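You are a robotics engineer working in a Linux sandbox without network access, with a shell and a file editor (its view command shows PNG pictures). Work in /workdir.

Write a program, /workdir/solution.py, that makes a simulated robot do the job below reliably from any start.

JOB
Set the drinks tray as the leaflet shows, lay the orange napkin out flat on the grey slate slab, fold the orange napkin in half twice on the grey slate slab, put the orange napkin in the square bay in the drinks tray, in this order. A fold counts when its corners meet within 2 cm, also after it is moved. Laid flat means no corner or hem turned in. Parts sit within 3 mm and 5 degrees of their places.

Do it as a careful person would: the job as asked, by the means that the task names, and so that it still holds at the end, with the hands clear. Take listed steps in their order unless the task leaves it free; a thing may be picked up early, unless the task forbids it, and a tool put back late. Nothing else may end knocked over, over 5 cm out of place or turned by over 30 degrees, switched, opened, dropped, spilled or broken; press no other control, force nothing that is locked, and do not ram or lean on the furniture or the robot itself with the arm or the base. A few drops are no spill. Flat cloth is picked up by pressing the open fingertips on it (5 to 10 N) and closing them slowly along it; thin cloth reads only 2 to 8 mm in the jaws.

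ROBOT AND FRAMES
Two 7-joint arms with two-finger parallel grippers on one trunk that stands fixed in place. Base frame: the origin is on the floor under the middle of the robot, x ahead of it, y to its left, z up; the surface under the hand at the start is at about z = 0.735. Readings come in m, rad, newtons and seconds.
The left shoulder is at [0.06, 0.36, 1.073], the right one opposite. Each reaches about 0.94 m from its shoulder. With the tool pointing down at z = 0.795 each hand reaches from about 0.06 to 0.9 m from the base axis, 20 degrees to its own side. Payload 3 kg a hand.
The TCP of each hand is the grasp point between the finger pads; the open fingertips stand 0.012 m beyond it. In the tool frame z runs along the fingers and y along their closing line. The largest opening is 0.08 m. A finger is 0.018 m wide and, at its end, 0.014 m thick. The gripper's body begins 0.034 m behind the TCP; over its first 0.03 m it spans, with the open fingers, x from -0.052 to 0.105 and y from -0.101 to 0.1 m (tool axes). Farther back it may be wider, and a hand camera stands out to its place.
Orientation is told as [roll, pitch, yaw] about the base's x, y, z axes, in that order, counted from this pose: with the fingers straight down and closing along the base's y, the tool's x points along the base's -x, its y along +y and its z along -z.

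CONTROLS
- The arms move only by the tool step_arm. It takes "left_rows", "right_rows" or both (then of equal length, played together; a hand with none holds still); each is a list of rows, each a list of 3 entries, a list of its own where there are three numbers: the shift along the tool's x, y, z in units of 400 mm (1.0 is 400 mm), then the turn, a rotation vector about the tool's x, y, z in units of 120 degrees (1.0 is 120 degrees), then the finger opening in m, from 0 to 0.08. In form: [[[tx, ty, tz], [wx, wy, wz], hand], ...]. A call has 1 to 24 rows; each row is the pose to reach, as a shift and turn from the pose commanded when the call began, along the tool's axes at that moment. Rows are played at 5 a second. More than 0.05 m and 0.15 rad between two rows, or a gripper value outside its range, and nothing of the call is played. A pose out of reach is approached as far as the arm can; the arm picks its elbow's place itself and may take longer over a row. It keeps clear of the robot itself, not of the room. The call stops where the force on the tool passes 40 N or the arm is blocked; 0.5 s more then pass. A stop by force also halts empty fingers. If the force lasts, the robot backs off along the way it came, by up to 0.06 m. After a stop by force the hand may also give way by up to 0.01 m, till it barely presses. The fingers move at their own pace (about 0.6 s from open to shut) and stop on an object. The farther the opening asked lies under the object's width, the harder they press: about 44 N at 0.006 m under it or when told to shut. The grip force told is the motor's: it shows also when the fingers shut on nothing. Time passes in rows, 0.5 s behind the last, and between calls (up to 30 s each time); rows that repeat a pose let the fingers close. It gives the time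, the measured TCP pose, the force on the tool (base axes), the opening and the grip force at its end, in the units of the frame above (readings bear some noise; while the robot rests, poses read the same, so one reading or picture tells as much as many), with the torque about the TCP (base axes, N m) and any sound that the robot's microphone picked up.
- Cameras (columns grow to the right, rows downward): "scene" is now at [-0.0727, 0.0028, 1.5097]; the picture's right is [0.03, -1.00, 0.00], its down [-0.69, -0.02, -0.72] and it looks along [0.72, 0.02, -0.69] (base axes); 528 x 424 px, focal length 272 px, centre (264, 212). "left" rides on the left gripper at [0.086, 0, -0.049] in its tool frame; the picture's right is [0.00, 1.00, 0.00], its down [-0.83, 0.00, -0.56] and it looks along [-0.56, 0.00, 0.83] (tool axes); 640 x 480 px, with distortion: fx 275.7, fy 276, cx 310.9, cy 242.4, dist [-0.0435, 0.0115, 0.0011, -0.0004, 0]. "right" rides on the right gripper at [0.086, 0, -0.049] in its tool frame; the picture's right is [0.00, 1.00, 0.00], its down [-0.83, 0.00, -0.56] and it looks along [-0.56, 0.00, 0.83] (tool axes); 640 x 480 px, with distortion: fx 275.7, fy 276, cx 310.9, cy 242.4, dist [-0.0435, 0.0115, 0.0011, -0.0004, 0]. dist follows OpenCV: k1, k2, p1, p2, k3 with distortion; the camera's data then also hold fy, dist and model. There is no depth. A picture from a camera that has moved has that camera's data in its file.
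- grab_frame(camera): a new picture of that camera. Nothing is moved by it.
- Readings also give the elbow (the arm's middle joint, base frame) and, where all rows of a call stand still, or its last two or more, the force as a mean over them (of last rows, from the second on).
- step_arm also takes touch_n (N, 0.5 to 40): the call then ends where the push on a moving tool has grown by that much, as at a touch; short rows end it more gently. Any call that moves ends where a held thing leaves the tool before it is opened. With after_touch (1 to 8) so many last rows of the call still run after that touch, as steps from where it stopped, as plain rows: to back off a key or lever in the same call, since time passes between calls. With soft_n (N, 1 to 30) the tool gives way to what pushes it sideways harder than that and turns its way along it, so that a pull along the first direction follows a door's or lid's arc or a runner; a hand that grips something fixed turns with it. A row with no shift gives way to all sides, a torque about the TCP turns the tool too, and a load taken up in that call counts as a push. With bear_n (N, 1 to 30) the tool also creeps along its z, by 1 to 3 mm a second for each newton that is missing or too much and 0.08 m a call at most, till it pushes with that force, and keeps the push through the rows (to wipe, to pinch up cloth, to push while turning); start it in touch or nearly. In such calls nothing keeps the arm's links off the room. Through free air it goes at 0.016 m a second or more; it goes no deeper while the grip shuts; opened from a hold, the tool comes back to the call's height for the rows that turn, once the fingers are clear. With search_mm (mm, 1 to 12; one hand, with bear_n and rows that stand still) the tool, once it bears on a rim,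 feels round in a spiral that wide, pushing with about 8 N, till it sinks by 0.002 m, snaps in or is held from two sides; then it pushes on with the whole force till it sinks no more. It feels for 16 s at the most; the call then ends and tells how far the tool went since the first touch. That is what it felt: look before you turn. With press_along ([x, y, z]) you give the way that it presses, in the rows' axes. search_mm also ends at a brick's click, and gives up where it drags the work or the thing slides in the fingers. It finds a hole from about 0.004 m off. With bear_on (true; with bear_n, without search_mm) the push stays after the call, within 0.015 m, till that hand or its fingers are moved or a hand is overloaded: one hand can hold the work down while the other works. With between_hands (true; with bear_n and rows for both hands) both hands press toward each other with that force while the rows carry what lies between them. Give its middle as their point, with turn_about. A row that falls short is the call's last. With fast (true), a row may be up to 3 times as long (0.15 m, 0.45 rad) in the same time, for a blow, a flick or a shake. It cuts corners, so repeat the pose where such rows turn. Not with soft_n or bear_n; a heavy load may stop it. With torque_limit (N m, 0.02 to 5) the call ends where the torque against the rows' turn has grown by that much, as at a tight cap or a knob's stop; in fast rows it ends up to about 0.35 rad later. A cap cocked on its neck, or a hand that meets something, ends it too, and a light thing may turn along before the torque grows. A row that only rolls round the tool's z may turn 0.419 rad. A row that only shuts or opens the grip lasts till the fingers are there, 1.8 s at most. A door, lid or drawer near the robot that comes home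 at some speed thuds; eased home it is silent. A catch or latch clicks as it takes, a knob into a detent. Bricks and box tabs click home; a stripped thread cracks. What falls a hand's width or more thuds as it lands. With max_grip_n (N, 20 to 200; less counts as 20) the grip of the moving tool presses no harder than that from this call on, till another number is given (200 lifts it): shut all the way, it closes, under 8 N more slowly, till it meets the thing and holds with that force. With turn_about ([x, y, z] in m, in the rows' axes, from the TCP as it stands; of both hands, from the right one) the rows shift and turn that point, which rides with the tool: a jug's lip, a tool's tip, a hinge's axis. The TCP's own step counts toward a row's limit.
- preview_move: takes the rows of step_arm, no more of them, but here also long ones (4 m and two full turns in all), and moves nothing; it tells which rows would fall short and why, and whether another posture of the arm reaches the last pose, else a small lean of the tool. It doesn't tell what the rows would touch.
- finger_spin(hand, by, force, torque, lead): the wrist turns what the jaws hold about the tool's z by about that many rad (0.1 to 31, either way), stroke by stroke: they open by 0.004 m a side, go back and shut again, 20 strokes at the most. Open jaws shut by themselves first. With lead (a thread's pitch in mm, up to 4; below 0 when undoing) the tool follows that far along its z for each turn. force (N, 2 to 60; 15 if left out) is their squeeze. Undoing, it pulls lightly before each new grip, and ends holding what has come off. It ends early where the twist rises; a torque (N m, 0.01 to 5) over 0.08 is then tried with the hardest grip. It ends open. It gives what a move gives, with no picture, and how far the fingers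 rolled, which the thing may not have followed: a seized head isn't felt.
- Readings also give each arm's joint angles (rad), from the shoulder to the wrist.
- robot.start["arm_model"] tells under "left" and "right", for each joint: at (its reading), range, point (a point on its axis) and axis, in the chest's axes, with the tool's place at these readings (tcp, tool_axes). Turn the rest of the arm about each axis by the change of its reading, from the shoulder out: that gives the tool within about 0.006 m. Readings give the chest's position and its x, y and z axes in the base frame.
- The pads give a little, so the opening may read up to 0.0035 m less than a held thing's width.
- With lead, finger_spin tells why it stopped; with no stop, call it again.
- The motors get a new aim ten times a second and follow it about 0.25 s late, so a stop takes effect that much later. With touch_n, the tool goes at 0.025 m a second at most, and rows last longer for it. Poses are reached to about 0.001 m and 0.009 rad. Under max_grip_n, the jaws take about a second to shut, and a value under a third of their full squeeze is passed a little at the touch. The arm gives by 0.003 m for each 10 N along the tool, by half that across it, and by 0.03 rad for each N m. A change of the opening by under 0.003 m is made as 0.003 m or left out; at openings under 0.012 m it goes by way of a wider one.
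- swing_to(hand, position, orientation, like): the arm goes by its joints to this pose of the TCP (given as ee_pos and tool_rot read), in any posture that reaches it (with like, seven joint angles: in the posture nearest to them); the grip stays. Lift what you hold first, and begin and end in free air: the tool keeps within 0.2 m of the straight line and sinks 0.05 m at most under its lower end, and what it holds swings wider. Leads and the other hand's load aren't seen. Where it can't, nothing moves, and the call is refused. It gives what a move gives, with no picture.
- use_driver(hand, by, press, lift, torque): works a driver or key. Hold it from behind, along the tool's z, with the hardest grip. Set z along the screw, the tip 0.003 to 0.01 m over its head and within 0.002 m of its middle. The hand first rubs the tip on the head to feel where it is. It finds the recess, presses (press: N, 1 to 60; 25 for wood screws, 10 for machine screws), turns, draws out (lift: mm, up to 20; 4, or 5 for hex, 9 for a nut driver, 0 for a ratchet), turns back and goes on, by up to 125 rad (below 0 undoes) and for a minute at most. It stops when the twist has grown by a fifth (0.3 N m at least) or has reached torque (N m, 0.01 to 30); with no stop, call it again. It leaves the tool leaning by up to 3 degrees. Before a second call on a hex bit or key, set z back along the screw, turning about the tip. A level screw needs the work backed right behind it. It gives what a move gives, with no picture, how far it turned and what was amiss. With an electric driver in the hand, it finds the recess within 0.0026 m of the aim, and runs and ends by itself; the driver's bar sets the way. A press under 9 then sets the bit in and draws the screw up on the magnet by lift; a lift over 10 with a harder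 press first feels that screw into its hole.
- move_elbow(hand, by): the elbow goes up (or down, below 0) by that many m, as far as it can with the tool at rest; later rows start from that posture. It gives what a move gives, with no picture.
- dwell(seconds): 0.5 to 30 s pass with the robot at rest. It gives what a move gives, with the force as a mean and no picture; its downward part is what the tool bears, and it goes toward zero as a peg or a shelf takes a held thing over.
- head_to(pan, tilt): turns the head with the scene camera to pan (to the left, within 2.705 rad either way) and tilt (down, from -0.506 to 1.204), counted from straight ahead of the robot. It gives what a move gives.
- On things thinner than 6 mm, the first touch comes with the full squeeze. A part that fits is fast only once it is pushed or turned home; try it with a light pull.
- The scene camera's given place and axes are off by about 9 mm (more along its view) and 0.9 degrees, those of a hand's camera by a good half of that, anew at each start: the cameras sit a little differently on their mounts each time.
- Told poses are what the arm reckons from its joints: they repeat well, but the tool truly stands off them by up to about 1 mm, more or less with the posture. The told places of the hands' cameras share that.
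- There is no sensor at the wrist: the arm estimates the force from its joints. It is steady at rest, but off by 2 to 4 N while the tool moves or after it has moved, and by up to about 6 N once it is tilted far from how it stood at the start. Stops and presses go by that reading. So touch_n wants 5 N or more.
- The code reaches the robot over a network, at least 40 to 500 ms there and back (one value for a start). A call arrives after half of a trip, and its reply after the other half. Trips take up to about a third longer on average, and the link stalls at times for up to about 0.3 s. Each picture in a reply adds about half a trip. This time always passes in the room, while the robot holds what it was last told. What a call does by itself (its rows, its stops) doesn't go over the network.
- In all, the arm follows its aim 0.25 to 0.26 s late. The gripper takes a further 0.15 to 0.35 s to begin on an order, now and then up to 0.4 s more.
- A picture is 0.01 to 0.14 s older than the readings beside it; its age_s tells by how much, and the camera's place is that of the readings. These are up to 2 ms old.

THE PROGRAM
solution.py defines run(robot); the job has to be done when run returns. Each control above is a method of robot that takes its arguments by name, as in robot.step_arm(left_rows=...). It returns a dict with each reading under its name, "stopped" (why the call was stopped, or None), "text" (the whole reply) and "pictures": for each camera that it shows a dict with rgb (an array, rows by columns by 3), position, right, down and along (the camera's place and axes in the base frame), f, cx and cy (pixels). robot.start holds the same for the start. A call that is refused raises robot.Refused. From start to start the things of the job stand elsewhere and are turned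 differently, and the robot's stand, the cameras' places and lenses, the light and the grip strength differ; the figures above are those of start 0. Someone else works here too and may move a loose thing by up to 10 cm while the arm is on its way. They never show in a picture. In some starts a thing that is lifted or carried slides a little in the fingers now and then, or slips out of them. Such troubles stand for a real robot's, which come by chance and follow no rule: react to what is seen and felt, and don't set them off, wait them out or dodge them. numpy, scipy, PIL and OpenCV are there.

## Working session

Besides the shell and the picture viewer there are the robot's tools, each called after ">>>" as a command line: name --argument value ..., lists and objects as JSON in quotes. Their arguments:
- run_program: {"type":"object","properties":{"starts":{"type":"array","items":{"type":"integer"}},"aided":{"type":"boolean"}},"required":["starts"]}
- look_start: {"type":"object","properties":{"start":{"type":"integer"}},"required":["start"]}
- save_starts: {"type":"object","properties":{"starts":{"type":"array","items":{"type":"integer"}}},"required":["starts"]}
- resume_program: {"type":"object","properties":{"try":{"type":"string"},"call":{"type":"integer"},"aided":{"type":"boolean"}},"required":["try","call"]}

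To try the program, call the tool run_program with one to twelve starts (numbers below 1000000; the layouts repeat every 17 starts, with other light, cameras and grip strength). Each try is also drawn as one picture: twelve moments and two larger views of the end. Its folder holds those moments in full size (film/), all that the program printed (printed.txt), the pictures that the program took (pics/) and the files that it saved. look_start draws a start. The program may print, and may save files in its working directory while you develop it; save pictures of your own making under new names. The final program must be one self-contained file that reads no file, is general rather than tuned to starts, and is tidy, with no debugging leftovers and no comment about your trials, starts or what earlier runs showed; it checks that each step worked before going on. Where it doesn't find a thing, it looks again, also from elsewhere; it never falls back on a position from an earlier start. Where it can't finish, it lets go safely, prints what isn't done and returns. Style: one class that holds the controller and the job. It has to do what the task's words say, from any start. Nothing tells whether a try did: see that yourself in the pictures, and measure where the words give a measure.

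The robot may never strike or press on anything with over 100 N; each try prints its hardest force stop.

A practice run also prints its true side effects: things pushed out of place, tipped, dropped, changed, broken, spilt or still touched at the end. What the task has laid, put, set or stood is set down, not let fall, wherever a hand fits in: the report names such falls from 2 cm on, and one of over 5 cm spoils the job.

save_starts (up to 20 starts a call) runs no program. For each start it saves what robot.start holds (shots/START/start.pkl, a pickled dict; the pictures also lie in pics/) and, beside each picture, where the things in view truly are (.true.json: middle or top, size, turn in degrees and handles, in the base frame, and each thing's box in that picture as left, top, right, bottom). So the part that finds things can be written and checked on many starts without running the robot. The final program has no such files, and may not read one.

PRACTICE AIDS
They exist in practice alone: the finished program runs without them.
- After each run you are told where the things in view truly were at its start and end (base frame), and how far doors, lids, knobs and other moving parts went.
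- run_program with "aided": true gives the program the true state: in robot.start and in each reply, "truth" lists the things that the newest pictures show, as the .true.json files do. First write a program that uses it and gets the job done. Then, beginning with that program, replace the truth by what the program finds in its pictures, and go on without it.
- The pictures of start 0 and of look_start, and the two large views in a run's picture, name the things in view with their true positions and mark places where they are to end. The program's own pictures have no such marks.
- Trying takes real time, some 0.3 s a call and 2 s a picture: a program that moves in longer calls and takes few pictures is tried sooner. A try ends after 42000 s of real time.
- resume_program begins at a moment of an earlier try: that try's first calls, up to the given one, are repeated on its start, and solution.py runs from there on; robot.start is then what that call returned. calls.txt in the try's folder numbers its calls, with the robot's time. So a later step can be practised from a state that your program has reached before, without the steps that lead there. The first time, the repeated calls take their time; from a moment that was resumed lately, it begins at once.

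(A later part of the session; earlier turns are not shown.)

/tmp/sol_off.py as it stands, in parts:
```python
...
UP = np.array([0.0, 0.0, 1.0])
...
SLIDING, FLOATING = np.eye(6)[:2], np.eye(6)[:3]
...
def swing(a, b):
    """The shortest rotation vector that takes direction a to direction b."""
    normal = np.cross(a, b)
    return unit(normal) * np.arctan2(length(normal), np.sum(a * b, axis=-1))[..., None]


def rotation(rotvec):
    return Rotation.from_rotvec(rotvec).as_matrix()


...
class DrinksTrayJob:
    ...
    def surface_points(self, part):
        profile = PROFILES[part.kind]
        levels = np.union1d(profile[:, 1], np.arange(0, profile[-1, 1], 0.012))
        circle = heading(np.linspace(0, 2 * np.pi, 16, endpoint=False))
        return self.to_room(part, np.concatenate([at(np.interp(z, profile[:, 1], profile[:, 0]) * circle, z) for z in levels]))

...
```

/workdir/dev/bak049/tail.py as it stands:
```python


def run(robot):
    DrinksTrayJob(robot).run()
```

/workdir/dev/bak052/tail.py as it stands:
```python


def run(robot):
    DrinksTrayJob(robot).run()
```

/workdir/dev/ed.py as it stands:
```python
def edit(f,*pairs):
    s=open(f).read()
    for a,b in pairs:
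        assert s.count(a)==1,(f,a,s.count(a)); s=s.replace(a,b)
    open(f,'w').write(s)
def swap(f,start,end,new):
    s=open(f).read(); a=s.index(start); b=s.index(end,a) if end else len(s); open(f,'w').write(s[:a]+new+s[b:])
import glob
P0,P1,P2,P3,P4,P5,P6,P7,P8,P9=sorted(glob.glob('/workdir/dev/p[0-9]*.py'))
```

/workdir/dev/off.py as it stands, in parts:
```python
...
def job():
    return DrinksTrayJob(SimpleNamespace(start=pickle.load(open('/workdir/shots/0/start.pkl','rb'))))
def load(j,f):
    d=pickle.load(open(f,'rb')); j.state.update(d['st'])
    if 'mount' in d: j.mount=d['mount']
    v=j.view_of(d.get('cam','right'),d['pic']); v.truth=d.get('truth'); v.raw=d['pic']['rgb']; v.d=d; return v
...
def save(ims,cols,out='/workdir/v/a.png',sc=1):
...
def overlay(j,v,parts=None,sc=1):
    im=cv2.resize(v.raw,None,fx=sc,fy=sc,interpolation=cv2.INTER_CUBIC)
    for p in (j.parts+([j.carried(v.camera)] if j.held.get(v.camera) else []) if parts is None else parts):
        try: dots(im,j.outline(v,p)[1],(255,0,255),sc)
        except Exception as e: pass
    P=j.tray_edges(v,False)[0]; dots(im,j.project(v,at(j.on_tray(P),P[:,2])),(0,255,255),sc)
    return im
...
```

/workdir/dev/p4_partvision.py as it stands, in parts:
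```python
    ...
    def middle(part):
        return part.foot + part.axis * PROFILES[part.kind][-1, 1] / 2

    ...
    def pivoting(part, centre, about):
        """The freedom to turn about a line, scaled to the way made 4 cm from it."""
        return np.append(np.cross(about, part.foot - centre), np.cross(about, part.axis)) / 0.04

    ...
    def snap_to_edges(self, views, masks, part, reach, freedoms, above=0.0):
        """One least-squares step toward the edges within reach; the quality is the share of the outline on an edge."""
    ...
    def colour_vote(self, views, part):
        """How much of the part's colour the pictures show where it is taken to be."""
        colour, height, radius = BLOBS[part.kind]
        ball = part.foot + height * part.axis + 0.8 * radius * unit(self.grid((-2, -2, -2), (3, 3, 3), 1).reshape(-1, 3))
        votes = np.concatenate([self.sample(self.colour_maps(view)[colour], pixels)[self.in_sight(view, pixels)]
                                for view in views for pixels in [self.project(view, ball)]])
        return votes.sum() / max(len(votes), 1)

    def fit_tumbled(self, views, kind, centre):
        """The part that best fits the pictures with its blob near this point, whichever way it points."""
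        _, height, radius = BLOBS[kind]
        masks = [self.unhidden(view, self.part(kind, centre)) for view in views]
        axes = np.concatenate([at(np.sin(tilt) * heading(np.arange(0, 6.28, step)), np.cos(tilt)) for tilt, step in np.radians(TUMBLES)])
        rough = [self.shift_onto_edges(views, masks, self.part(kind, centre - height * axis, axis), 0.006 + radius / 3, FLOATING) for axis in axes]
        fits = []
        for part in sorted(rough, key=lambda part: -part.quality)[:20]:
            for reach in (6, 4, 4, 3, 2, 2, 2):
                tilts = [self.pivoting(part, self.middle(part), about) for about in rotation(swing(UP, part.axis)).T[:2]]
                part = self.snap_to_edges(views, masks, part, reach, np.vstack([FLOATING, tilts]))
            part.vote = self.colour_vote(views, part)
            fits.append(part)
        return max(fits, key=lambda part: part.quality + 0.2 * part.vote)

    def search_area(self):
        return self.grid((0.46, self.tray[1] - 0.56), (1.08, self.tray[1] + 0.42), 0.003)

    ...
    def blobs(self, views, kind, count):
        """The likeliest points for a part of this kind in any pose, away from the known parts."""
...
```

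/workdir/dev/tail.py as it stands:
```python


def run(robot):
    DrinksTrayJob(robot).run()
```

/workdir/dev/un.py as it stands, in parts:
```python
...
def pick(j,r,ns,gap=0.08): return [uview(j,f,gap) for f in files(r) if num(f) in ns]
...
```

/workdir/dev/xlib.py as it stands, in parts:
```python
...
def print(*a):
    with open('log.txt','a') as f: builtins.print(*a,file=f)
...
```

View /workdir/v/a.png

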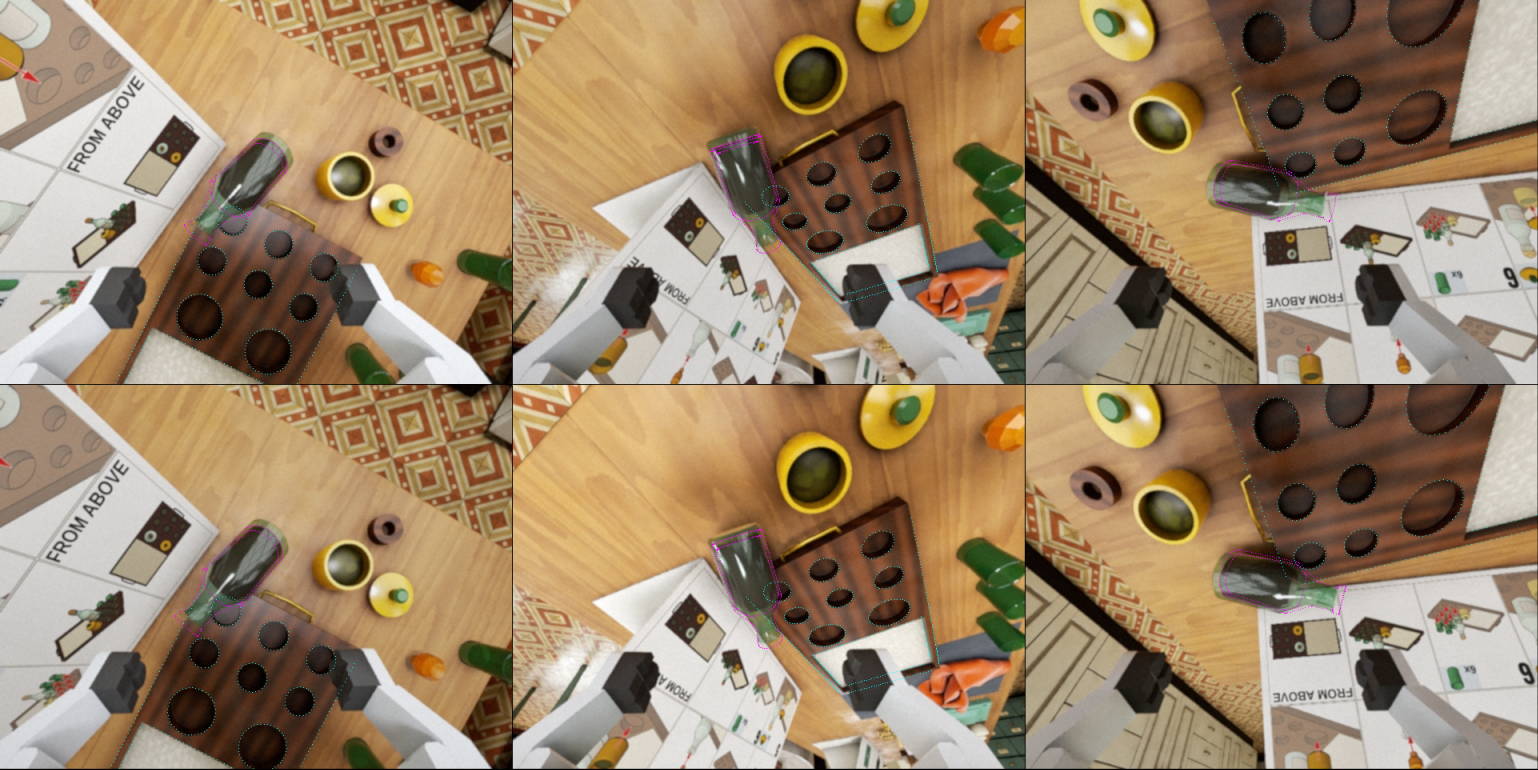

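```bash
cd /workdir; for r in $(grep -l "^TUMBLED" runs/*/log.txt); do d=$(dirname $r); n=$(ls $d/*.pkl 2>/dev/null | wc -l); if [ $n -gt 3 ]; then echo "$d $n $(grep -c ^TUMBLED $r)"; fi; done | tr '\n' ';'; sed -n 55,99p dev/p4_partvision.py; nproc
```

```text
runs/020_start36 21 18;            shared = (total / np.maximum(count, 1)) ** 2
            reach = int(outer / pitch) + 1
            radius = pitch * length(self.grid((-reach, -reach), (reach + 1, reach + 1), 1))
            band = ((radius >= inner) & (radius <= outer)).astype(float)
            known = np.minimum(count, min(len(views), 2)) / min(len(views), 2)
            score += weight * cv2.filter2D(shared * known, -1, band / band.sum(), borderType=cv2.BORDER_CONSTANT)
        return score

    def outline(self, view, part):
        """Points on the part's outline in its own frame, their pixels and their outward normals there."""
        axes = self.to_room(part, np.eye(3)) - part.foot
        eye = axes @ (self.frame(view)[0] - part.foot)
        spacing = 2.5 * length(eye) / view.focal[0]
        points, tangents = [], []
        for profile in filter(np.any, (PROFILES[part.kind], INSIDES.get(part.kind))):
            spots, ways = [], []
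            for r, z in profile:
                circle = heading(np.arange(0, 2 * np.pi, spacing / r))
                spots.append(at(r * circle, z))
                ways.append(at(across(circle), 0.0))
            for (r0, z0), (r1, z1) in zip(profile[:-1], profile[1:]):
                grazing = (r0 + (r1 - r0) / (z1 - z0) * (eye[2] - z0)) / max(length(eye[:2]), 1e-6)
                for side in (-1, 1) if abs(grazing) < 1 else ():
                    out = heading(bearing(eye) + side * np.arccos(grazing))
                    low, way = at(r0 * out, z0), at((r1 - r0) * out, z1 - z0)
                    count = int(length(np.cross(way, unit(eye))) / spacing)
                    spots.append(low + (np.arange(count)[:, None] + 0.5) / max(count, 1) * way)
                    ways.append(np.tile(unit(way), (count, 1)))
            spots, ways = np.concatenate(spots), np.concatenate(ways)
            levels = np.union1d(profile[:, 1], np.arange(profile[0, 1], profile[-1, 1], 0.001))
            share = (levels - eye[2]) / (spots[:, 2:] - eye[2] + 1e-9)
            passing = length(eye[:2] + share[..., None] * (spots[:, None, :2] - eye[:2]))
            clear = np.max(np.interp(levels, profile[:, 1], profile[:, 0]) - passing, axis=1) < 0.0001
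            points.append(spots[clear])
            tangents.append(ways[clear])
        points, tangents = np.concatenate(points), np.concatenate(tangents)
        pixels, ahead, outside = (self.project(view, self.to_room(part, p))
                                  for p in (points, points + 0.001 * tangents, points * [1.05, 1.05, 1]))
        normals = across(unit(ahead - pixels))
        return points, pixels, normals * np.sign(np.sum(normals * (outside - pixels), axis=1))[:, None]

    def shifted(self, part, freedoms, amounts):
        change = np.asarray(amounts) @ freedoms
        return self.part(part.kind, part.foot + change[:3], unit(part.axis + change[3:]))

2
```

```bash
cd /workdir; python3 - <<'E'
exec(open('/workdir/dev/ed.py').read())
swap(P4,'        fits = []\n        for part in sorted(rough','    def search_area','''
        def refined(part, reaches):
            for reach in reaches:
                tilts = [self.pivoting(part, self.middle(part), about) for about in rotation(swing(UP, part.axis)).T[:2]]
                part = self.snap_to_edges(views, masks, part, reach, np.vstack([FLOATING, tilts]))
            part.vote = self.colour_vote(views, part)
            return part

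        def best(fits, count):
            return sorted(fits, key=lambda part: -part.quality - 0.2 * getattr(part, "vote", 0.0))[:count]

        fits = best([refined(part, (6, 4, 4, 3, 2, 2, 2)) for part in best(rough, 20)], 3)
        # The outline can catch on an edge within the part, so the best fits are tried again farther along their axes.
        fits += [refined(self.part(kind, part.foot + shift * part.axis, part.axis), (3, 3, 2, 2, 2))
                 for part in fits for shift in (-0.012, -0.008, -0.004, 0.004, 0.008, 0.012)]
        return best(fits, 1)[0]

''')
E
grep -n "def part" -A6 dev/p4_partvision.py; cat > /tmp/c.py <<'E'
exec(open('/workdir/dev/un.py').read())
import time
r='052_start178'; j=job(); j.__dict__.update(pickle.load(open(f'/workdir/runs/{r}/state.pk','rb'))); j.parts,_=pickle.load(open('/tmp/p178.pk','rb'))
ims=[]
B=j.blobs(pick(j,r,[377,379,381,383,385,391,393,395,397,399,401]),'decanter',1); print(B)
for ns,c in (([97,99,101],[.868,-.1912,.784]),([357,359,361],[.868,-.1912,.784]),([403,405,407],B[0])):
    V=pick(j,r,ns); t=time.time()
    p=j.fit_tumbled(V,'decanter',np.array(c)); print(ns,c,p.foot,p.axis,round(p.quality,2),round(p.vote,2),'low',j.surface_points(p)[:,2].min(),j.middle(p),time.time()-t)
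    ims+=[overlay(j,v,[p]) for v in V]
    pickle.dump(p,open(f'/tmp/d{ns[0]}.pk','wb'))
save(ims[3:],3,sc=0.8)
E
python3 /tmp/c.py
```

```text
4:    def part(kind, foot, axis=UP, seat=None):
5-        return SimpleNamespace(kind=kind, foot=np.array(foot, float), axis=np.array(axis, float), seat=seat)
6-
7-    @staticmethod
8-    def to_room(part, local):
9-        """Points of a part's own frame (z along its axis) in the room."""
10-        return part.foot + local @ rotation(swing(UP, part.axis)).T
[array([ 0.934 , -0.0622,  0.762 ])]
[97, 99, 101] [0.868, -0.1912, 0.784] [ 0.8601 -0.2528  0.7564] [0.1969 0.8998 0.3894] 0.61 0.85 low 0.7321033031562068 [ 0.8727 -0.1953  0.7814] 10.847322940826416
[357, 359, 361] [0.868, -0.1912, 0.784] [ 0.8608 -0.2532  0.7532] [0.1826 0.8887 0.4205] 0.66 0.85 low 0.7293797035856469 [ 0.8725 -0.1963  0.7801] 10.377747297286987
[403, 405, 407] [ 0.934  -0.0622  0.762 ] [ 0.9228 -0.1214  0.7714] [ 0.1397  0.958  -0.2505] 0.55 0.95 low 0.7250307466009746 [ 0.9318 -0.0601  0.7553] 9.789580583572388
```

View /workdir/v/a.png

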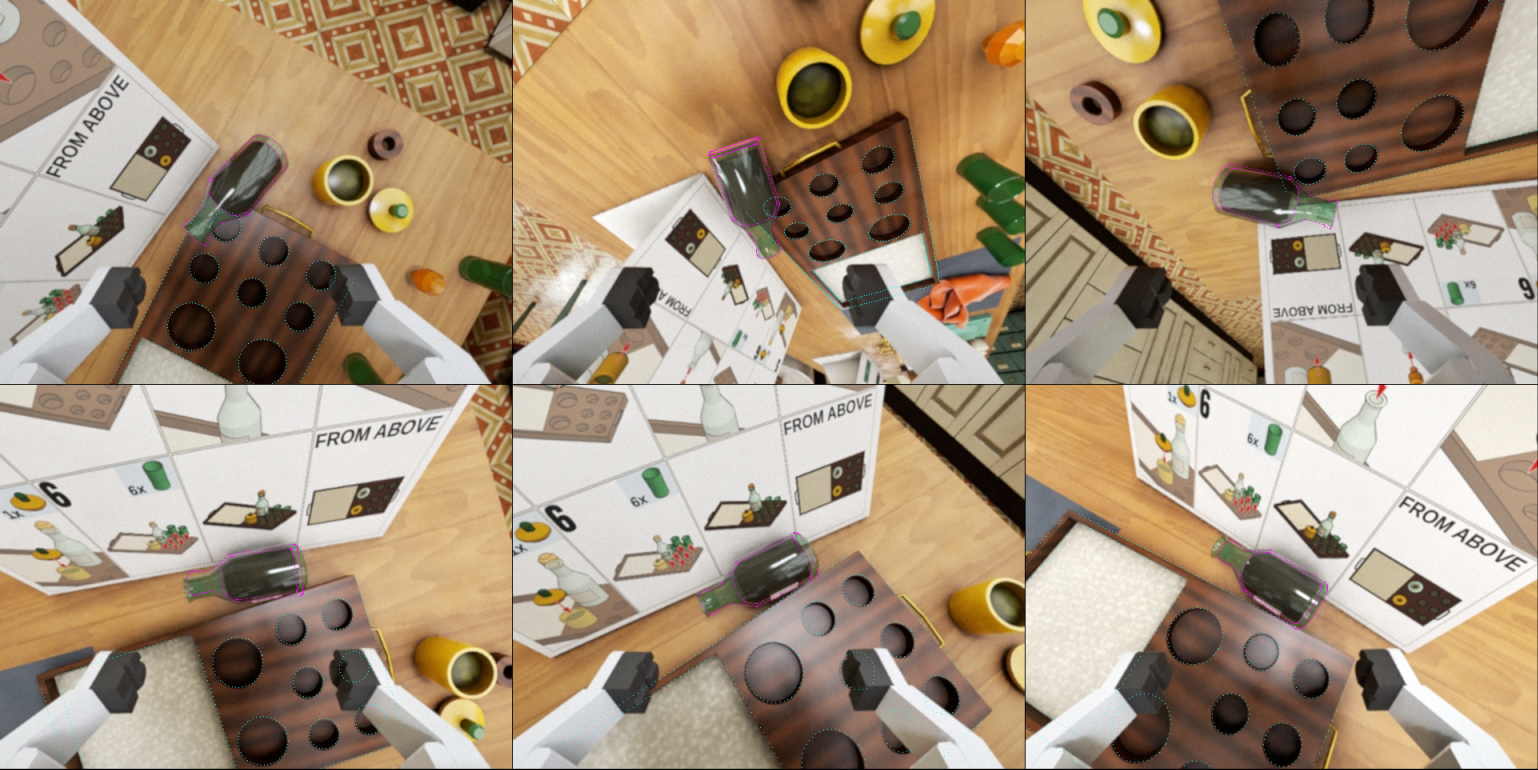

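```bash
cd /workdir; ls dev; wc -l dev/p*.py dev/tail.py; du -sh runs; ls runs | wc -l
```

```text
ba.pkl
bak034
bak035
bak037
bak041
bak049
bak050
bak051
bak052
base0.py
build.sh
cal.pkl
crop.py
cv.py
ed.py
final051.py
final052.py
fl.py
gaps.py
ik.py
jt.py
lay.py
lc.sh
lf.sh
lg.sh
lint.py
lp.py
lq.py
ls.py
mock.py
mont.py
off.py
old_xf_comb.py
old_xf_face.py
old_xf_scoop.py
p0_head.py
p1_motion.py
p2_camera.py
p3_trayvision.py
p4_partvision.py
p5_plan.py
p6_tray.py
p7_clothvision.py
p8_cloth.py
p9_fold.py
pv.py
queue.txt
smoke.sh
t_apex.py
t_ba.py
t_cal.py
t_chk.py
t_corner.py
t_dec.py
t_det.py
t_droop.py
t_edge.py
t_f2.py
t_free.py
t_glare.py
t_handle.py
t_hang.py
t_lane.py
t_mask.py
t_moved.py
t_off.py
t_prof.py
t_reach.py
t_room.py
t_s1.py
t_sc.py
t_sheet.py
t_skim.py
t_spot.py
t_stand.py
t_stow.py
t_take.py
t_tip.py
t_tq.py
t_trace.py
t_un.py
t_un2.py
t_un3.py
t_var.py
t_w.py
t_wipe.py
tail.py
un.py
x1.py
x10.py
x11.py
x12.py
x13.py
x14.py
x14b.py
x15.py
x16.py
x17.py
x19.py
x2.py
x20.py
x21.py
x22.py
x23.py
x24.py
x3.py
x4.py
x5.py
x6.py
x7.py
x8.py
x9.py
xc.py
xf.py
xlib.py
xp.py
zc.py
   181 dev/p0_head.py
    80 dev/p1_motion.py
    95 dev/p2_camera.py
    99 dev/p3_trayvision.py
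   253 dev/p4_partvision.py
   143 dev/p5_plan.py
   410 dev/p6_tray.py
   130 dev/p7_clothvision.py
   438 dev/p8_cloth.py
   246 dev/p9_fold.py
    10 dev/pv.py
     4 dev/tail.py
  2089 total
3.7G	runs
220
```

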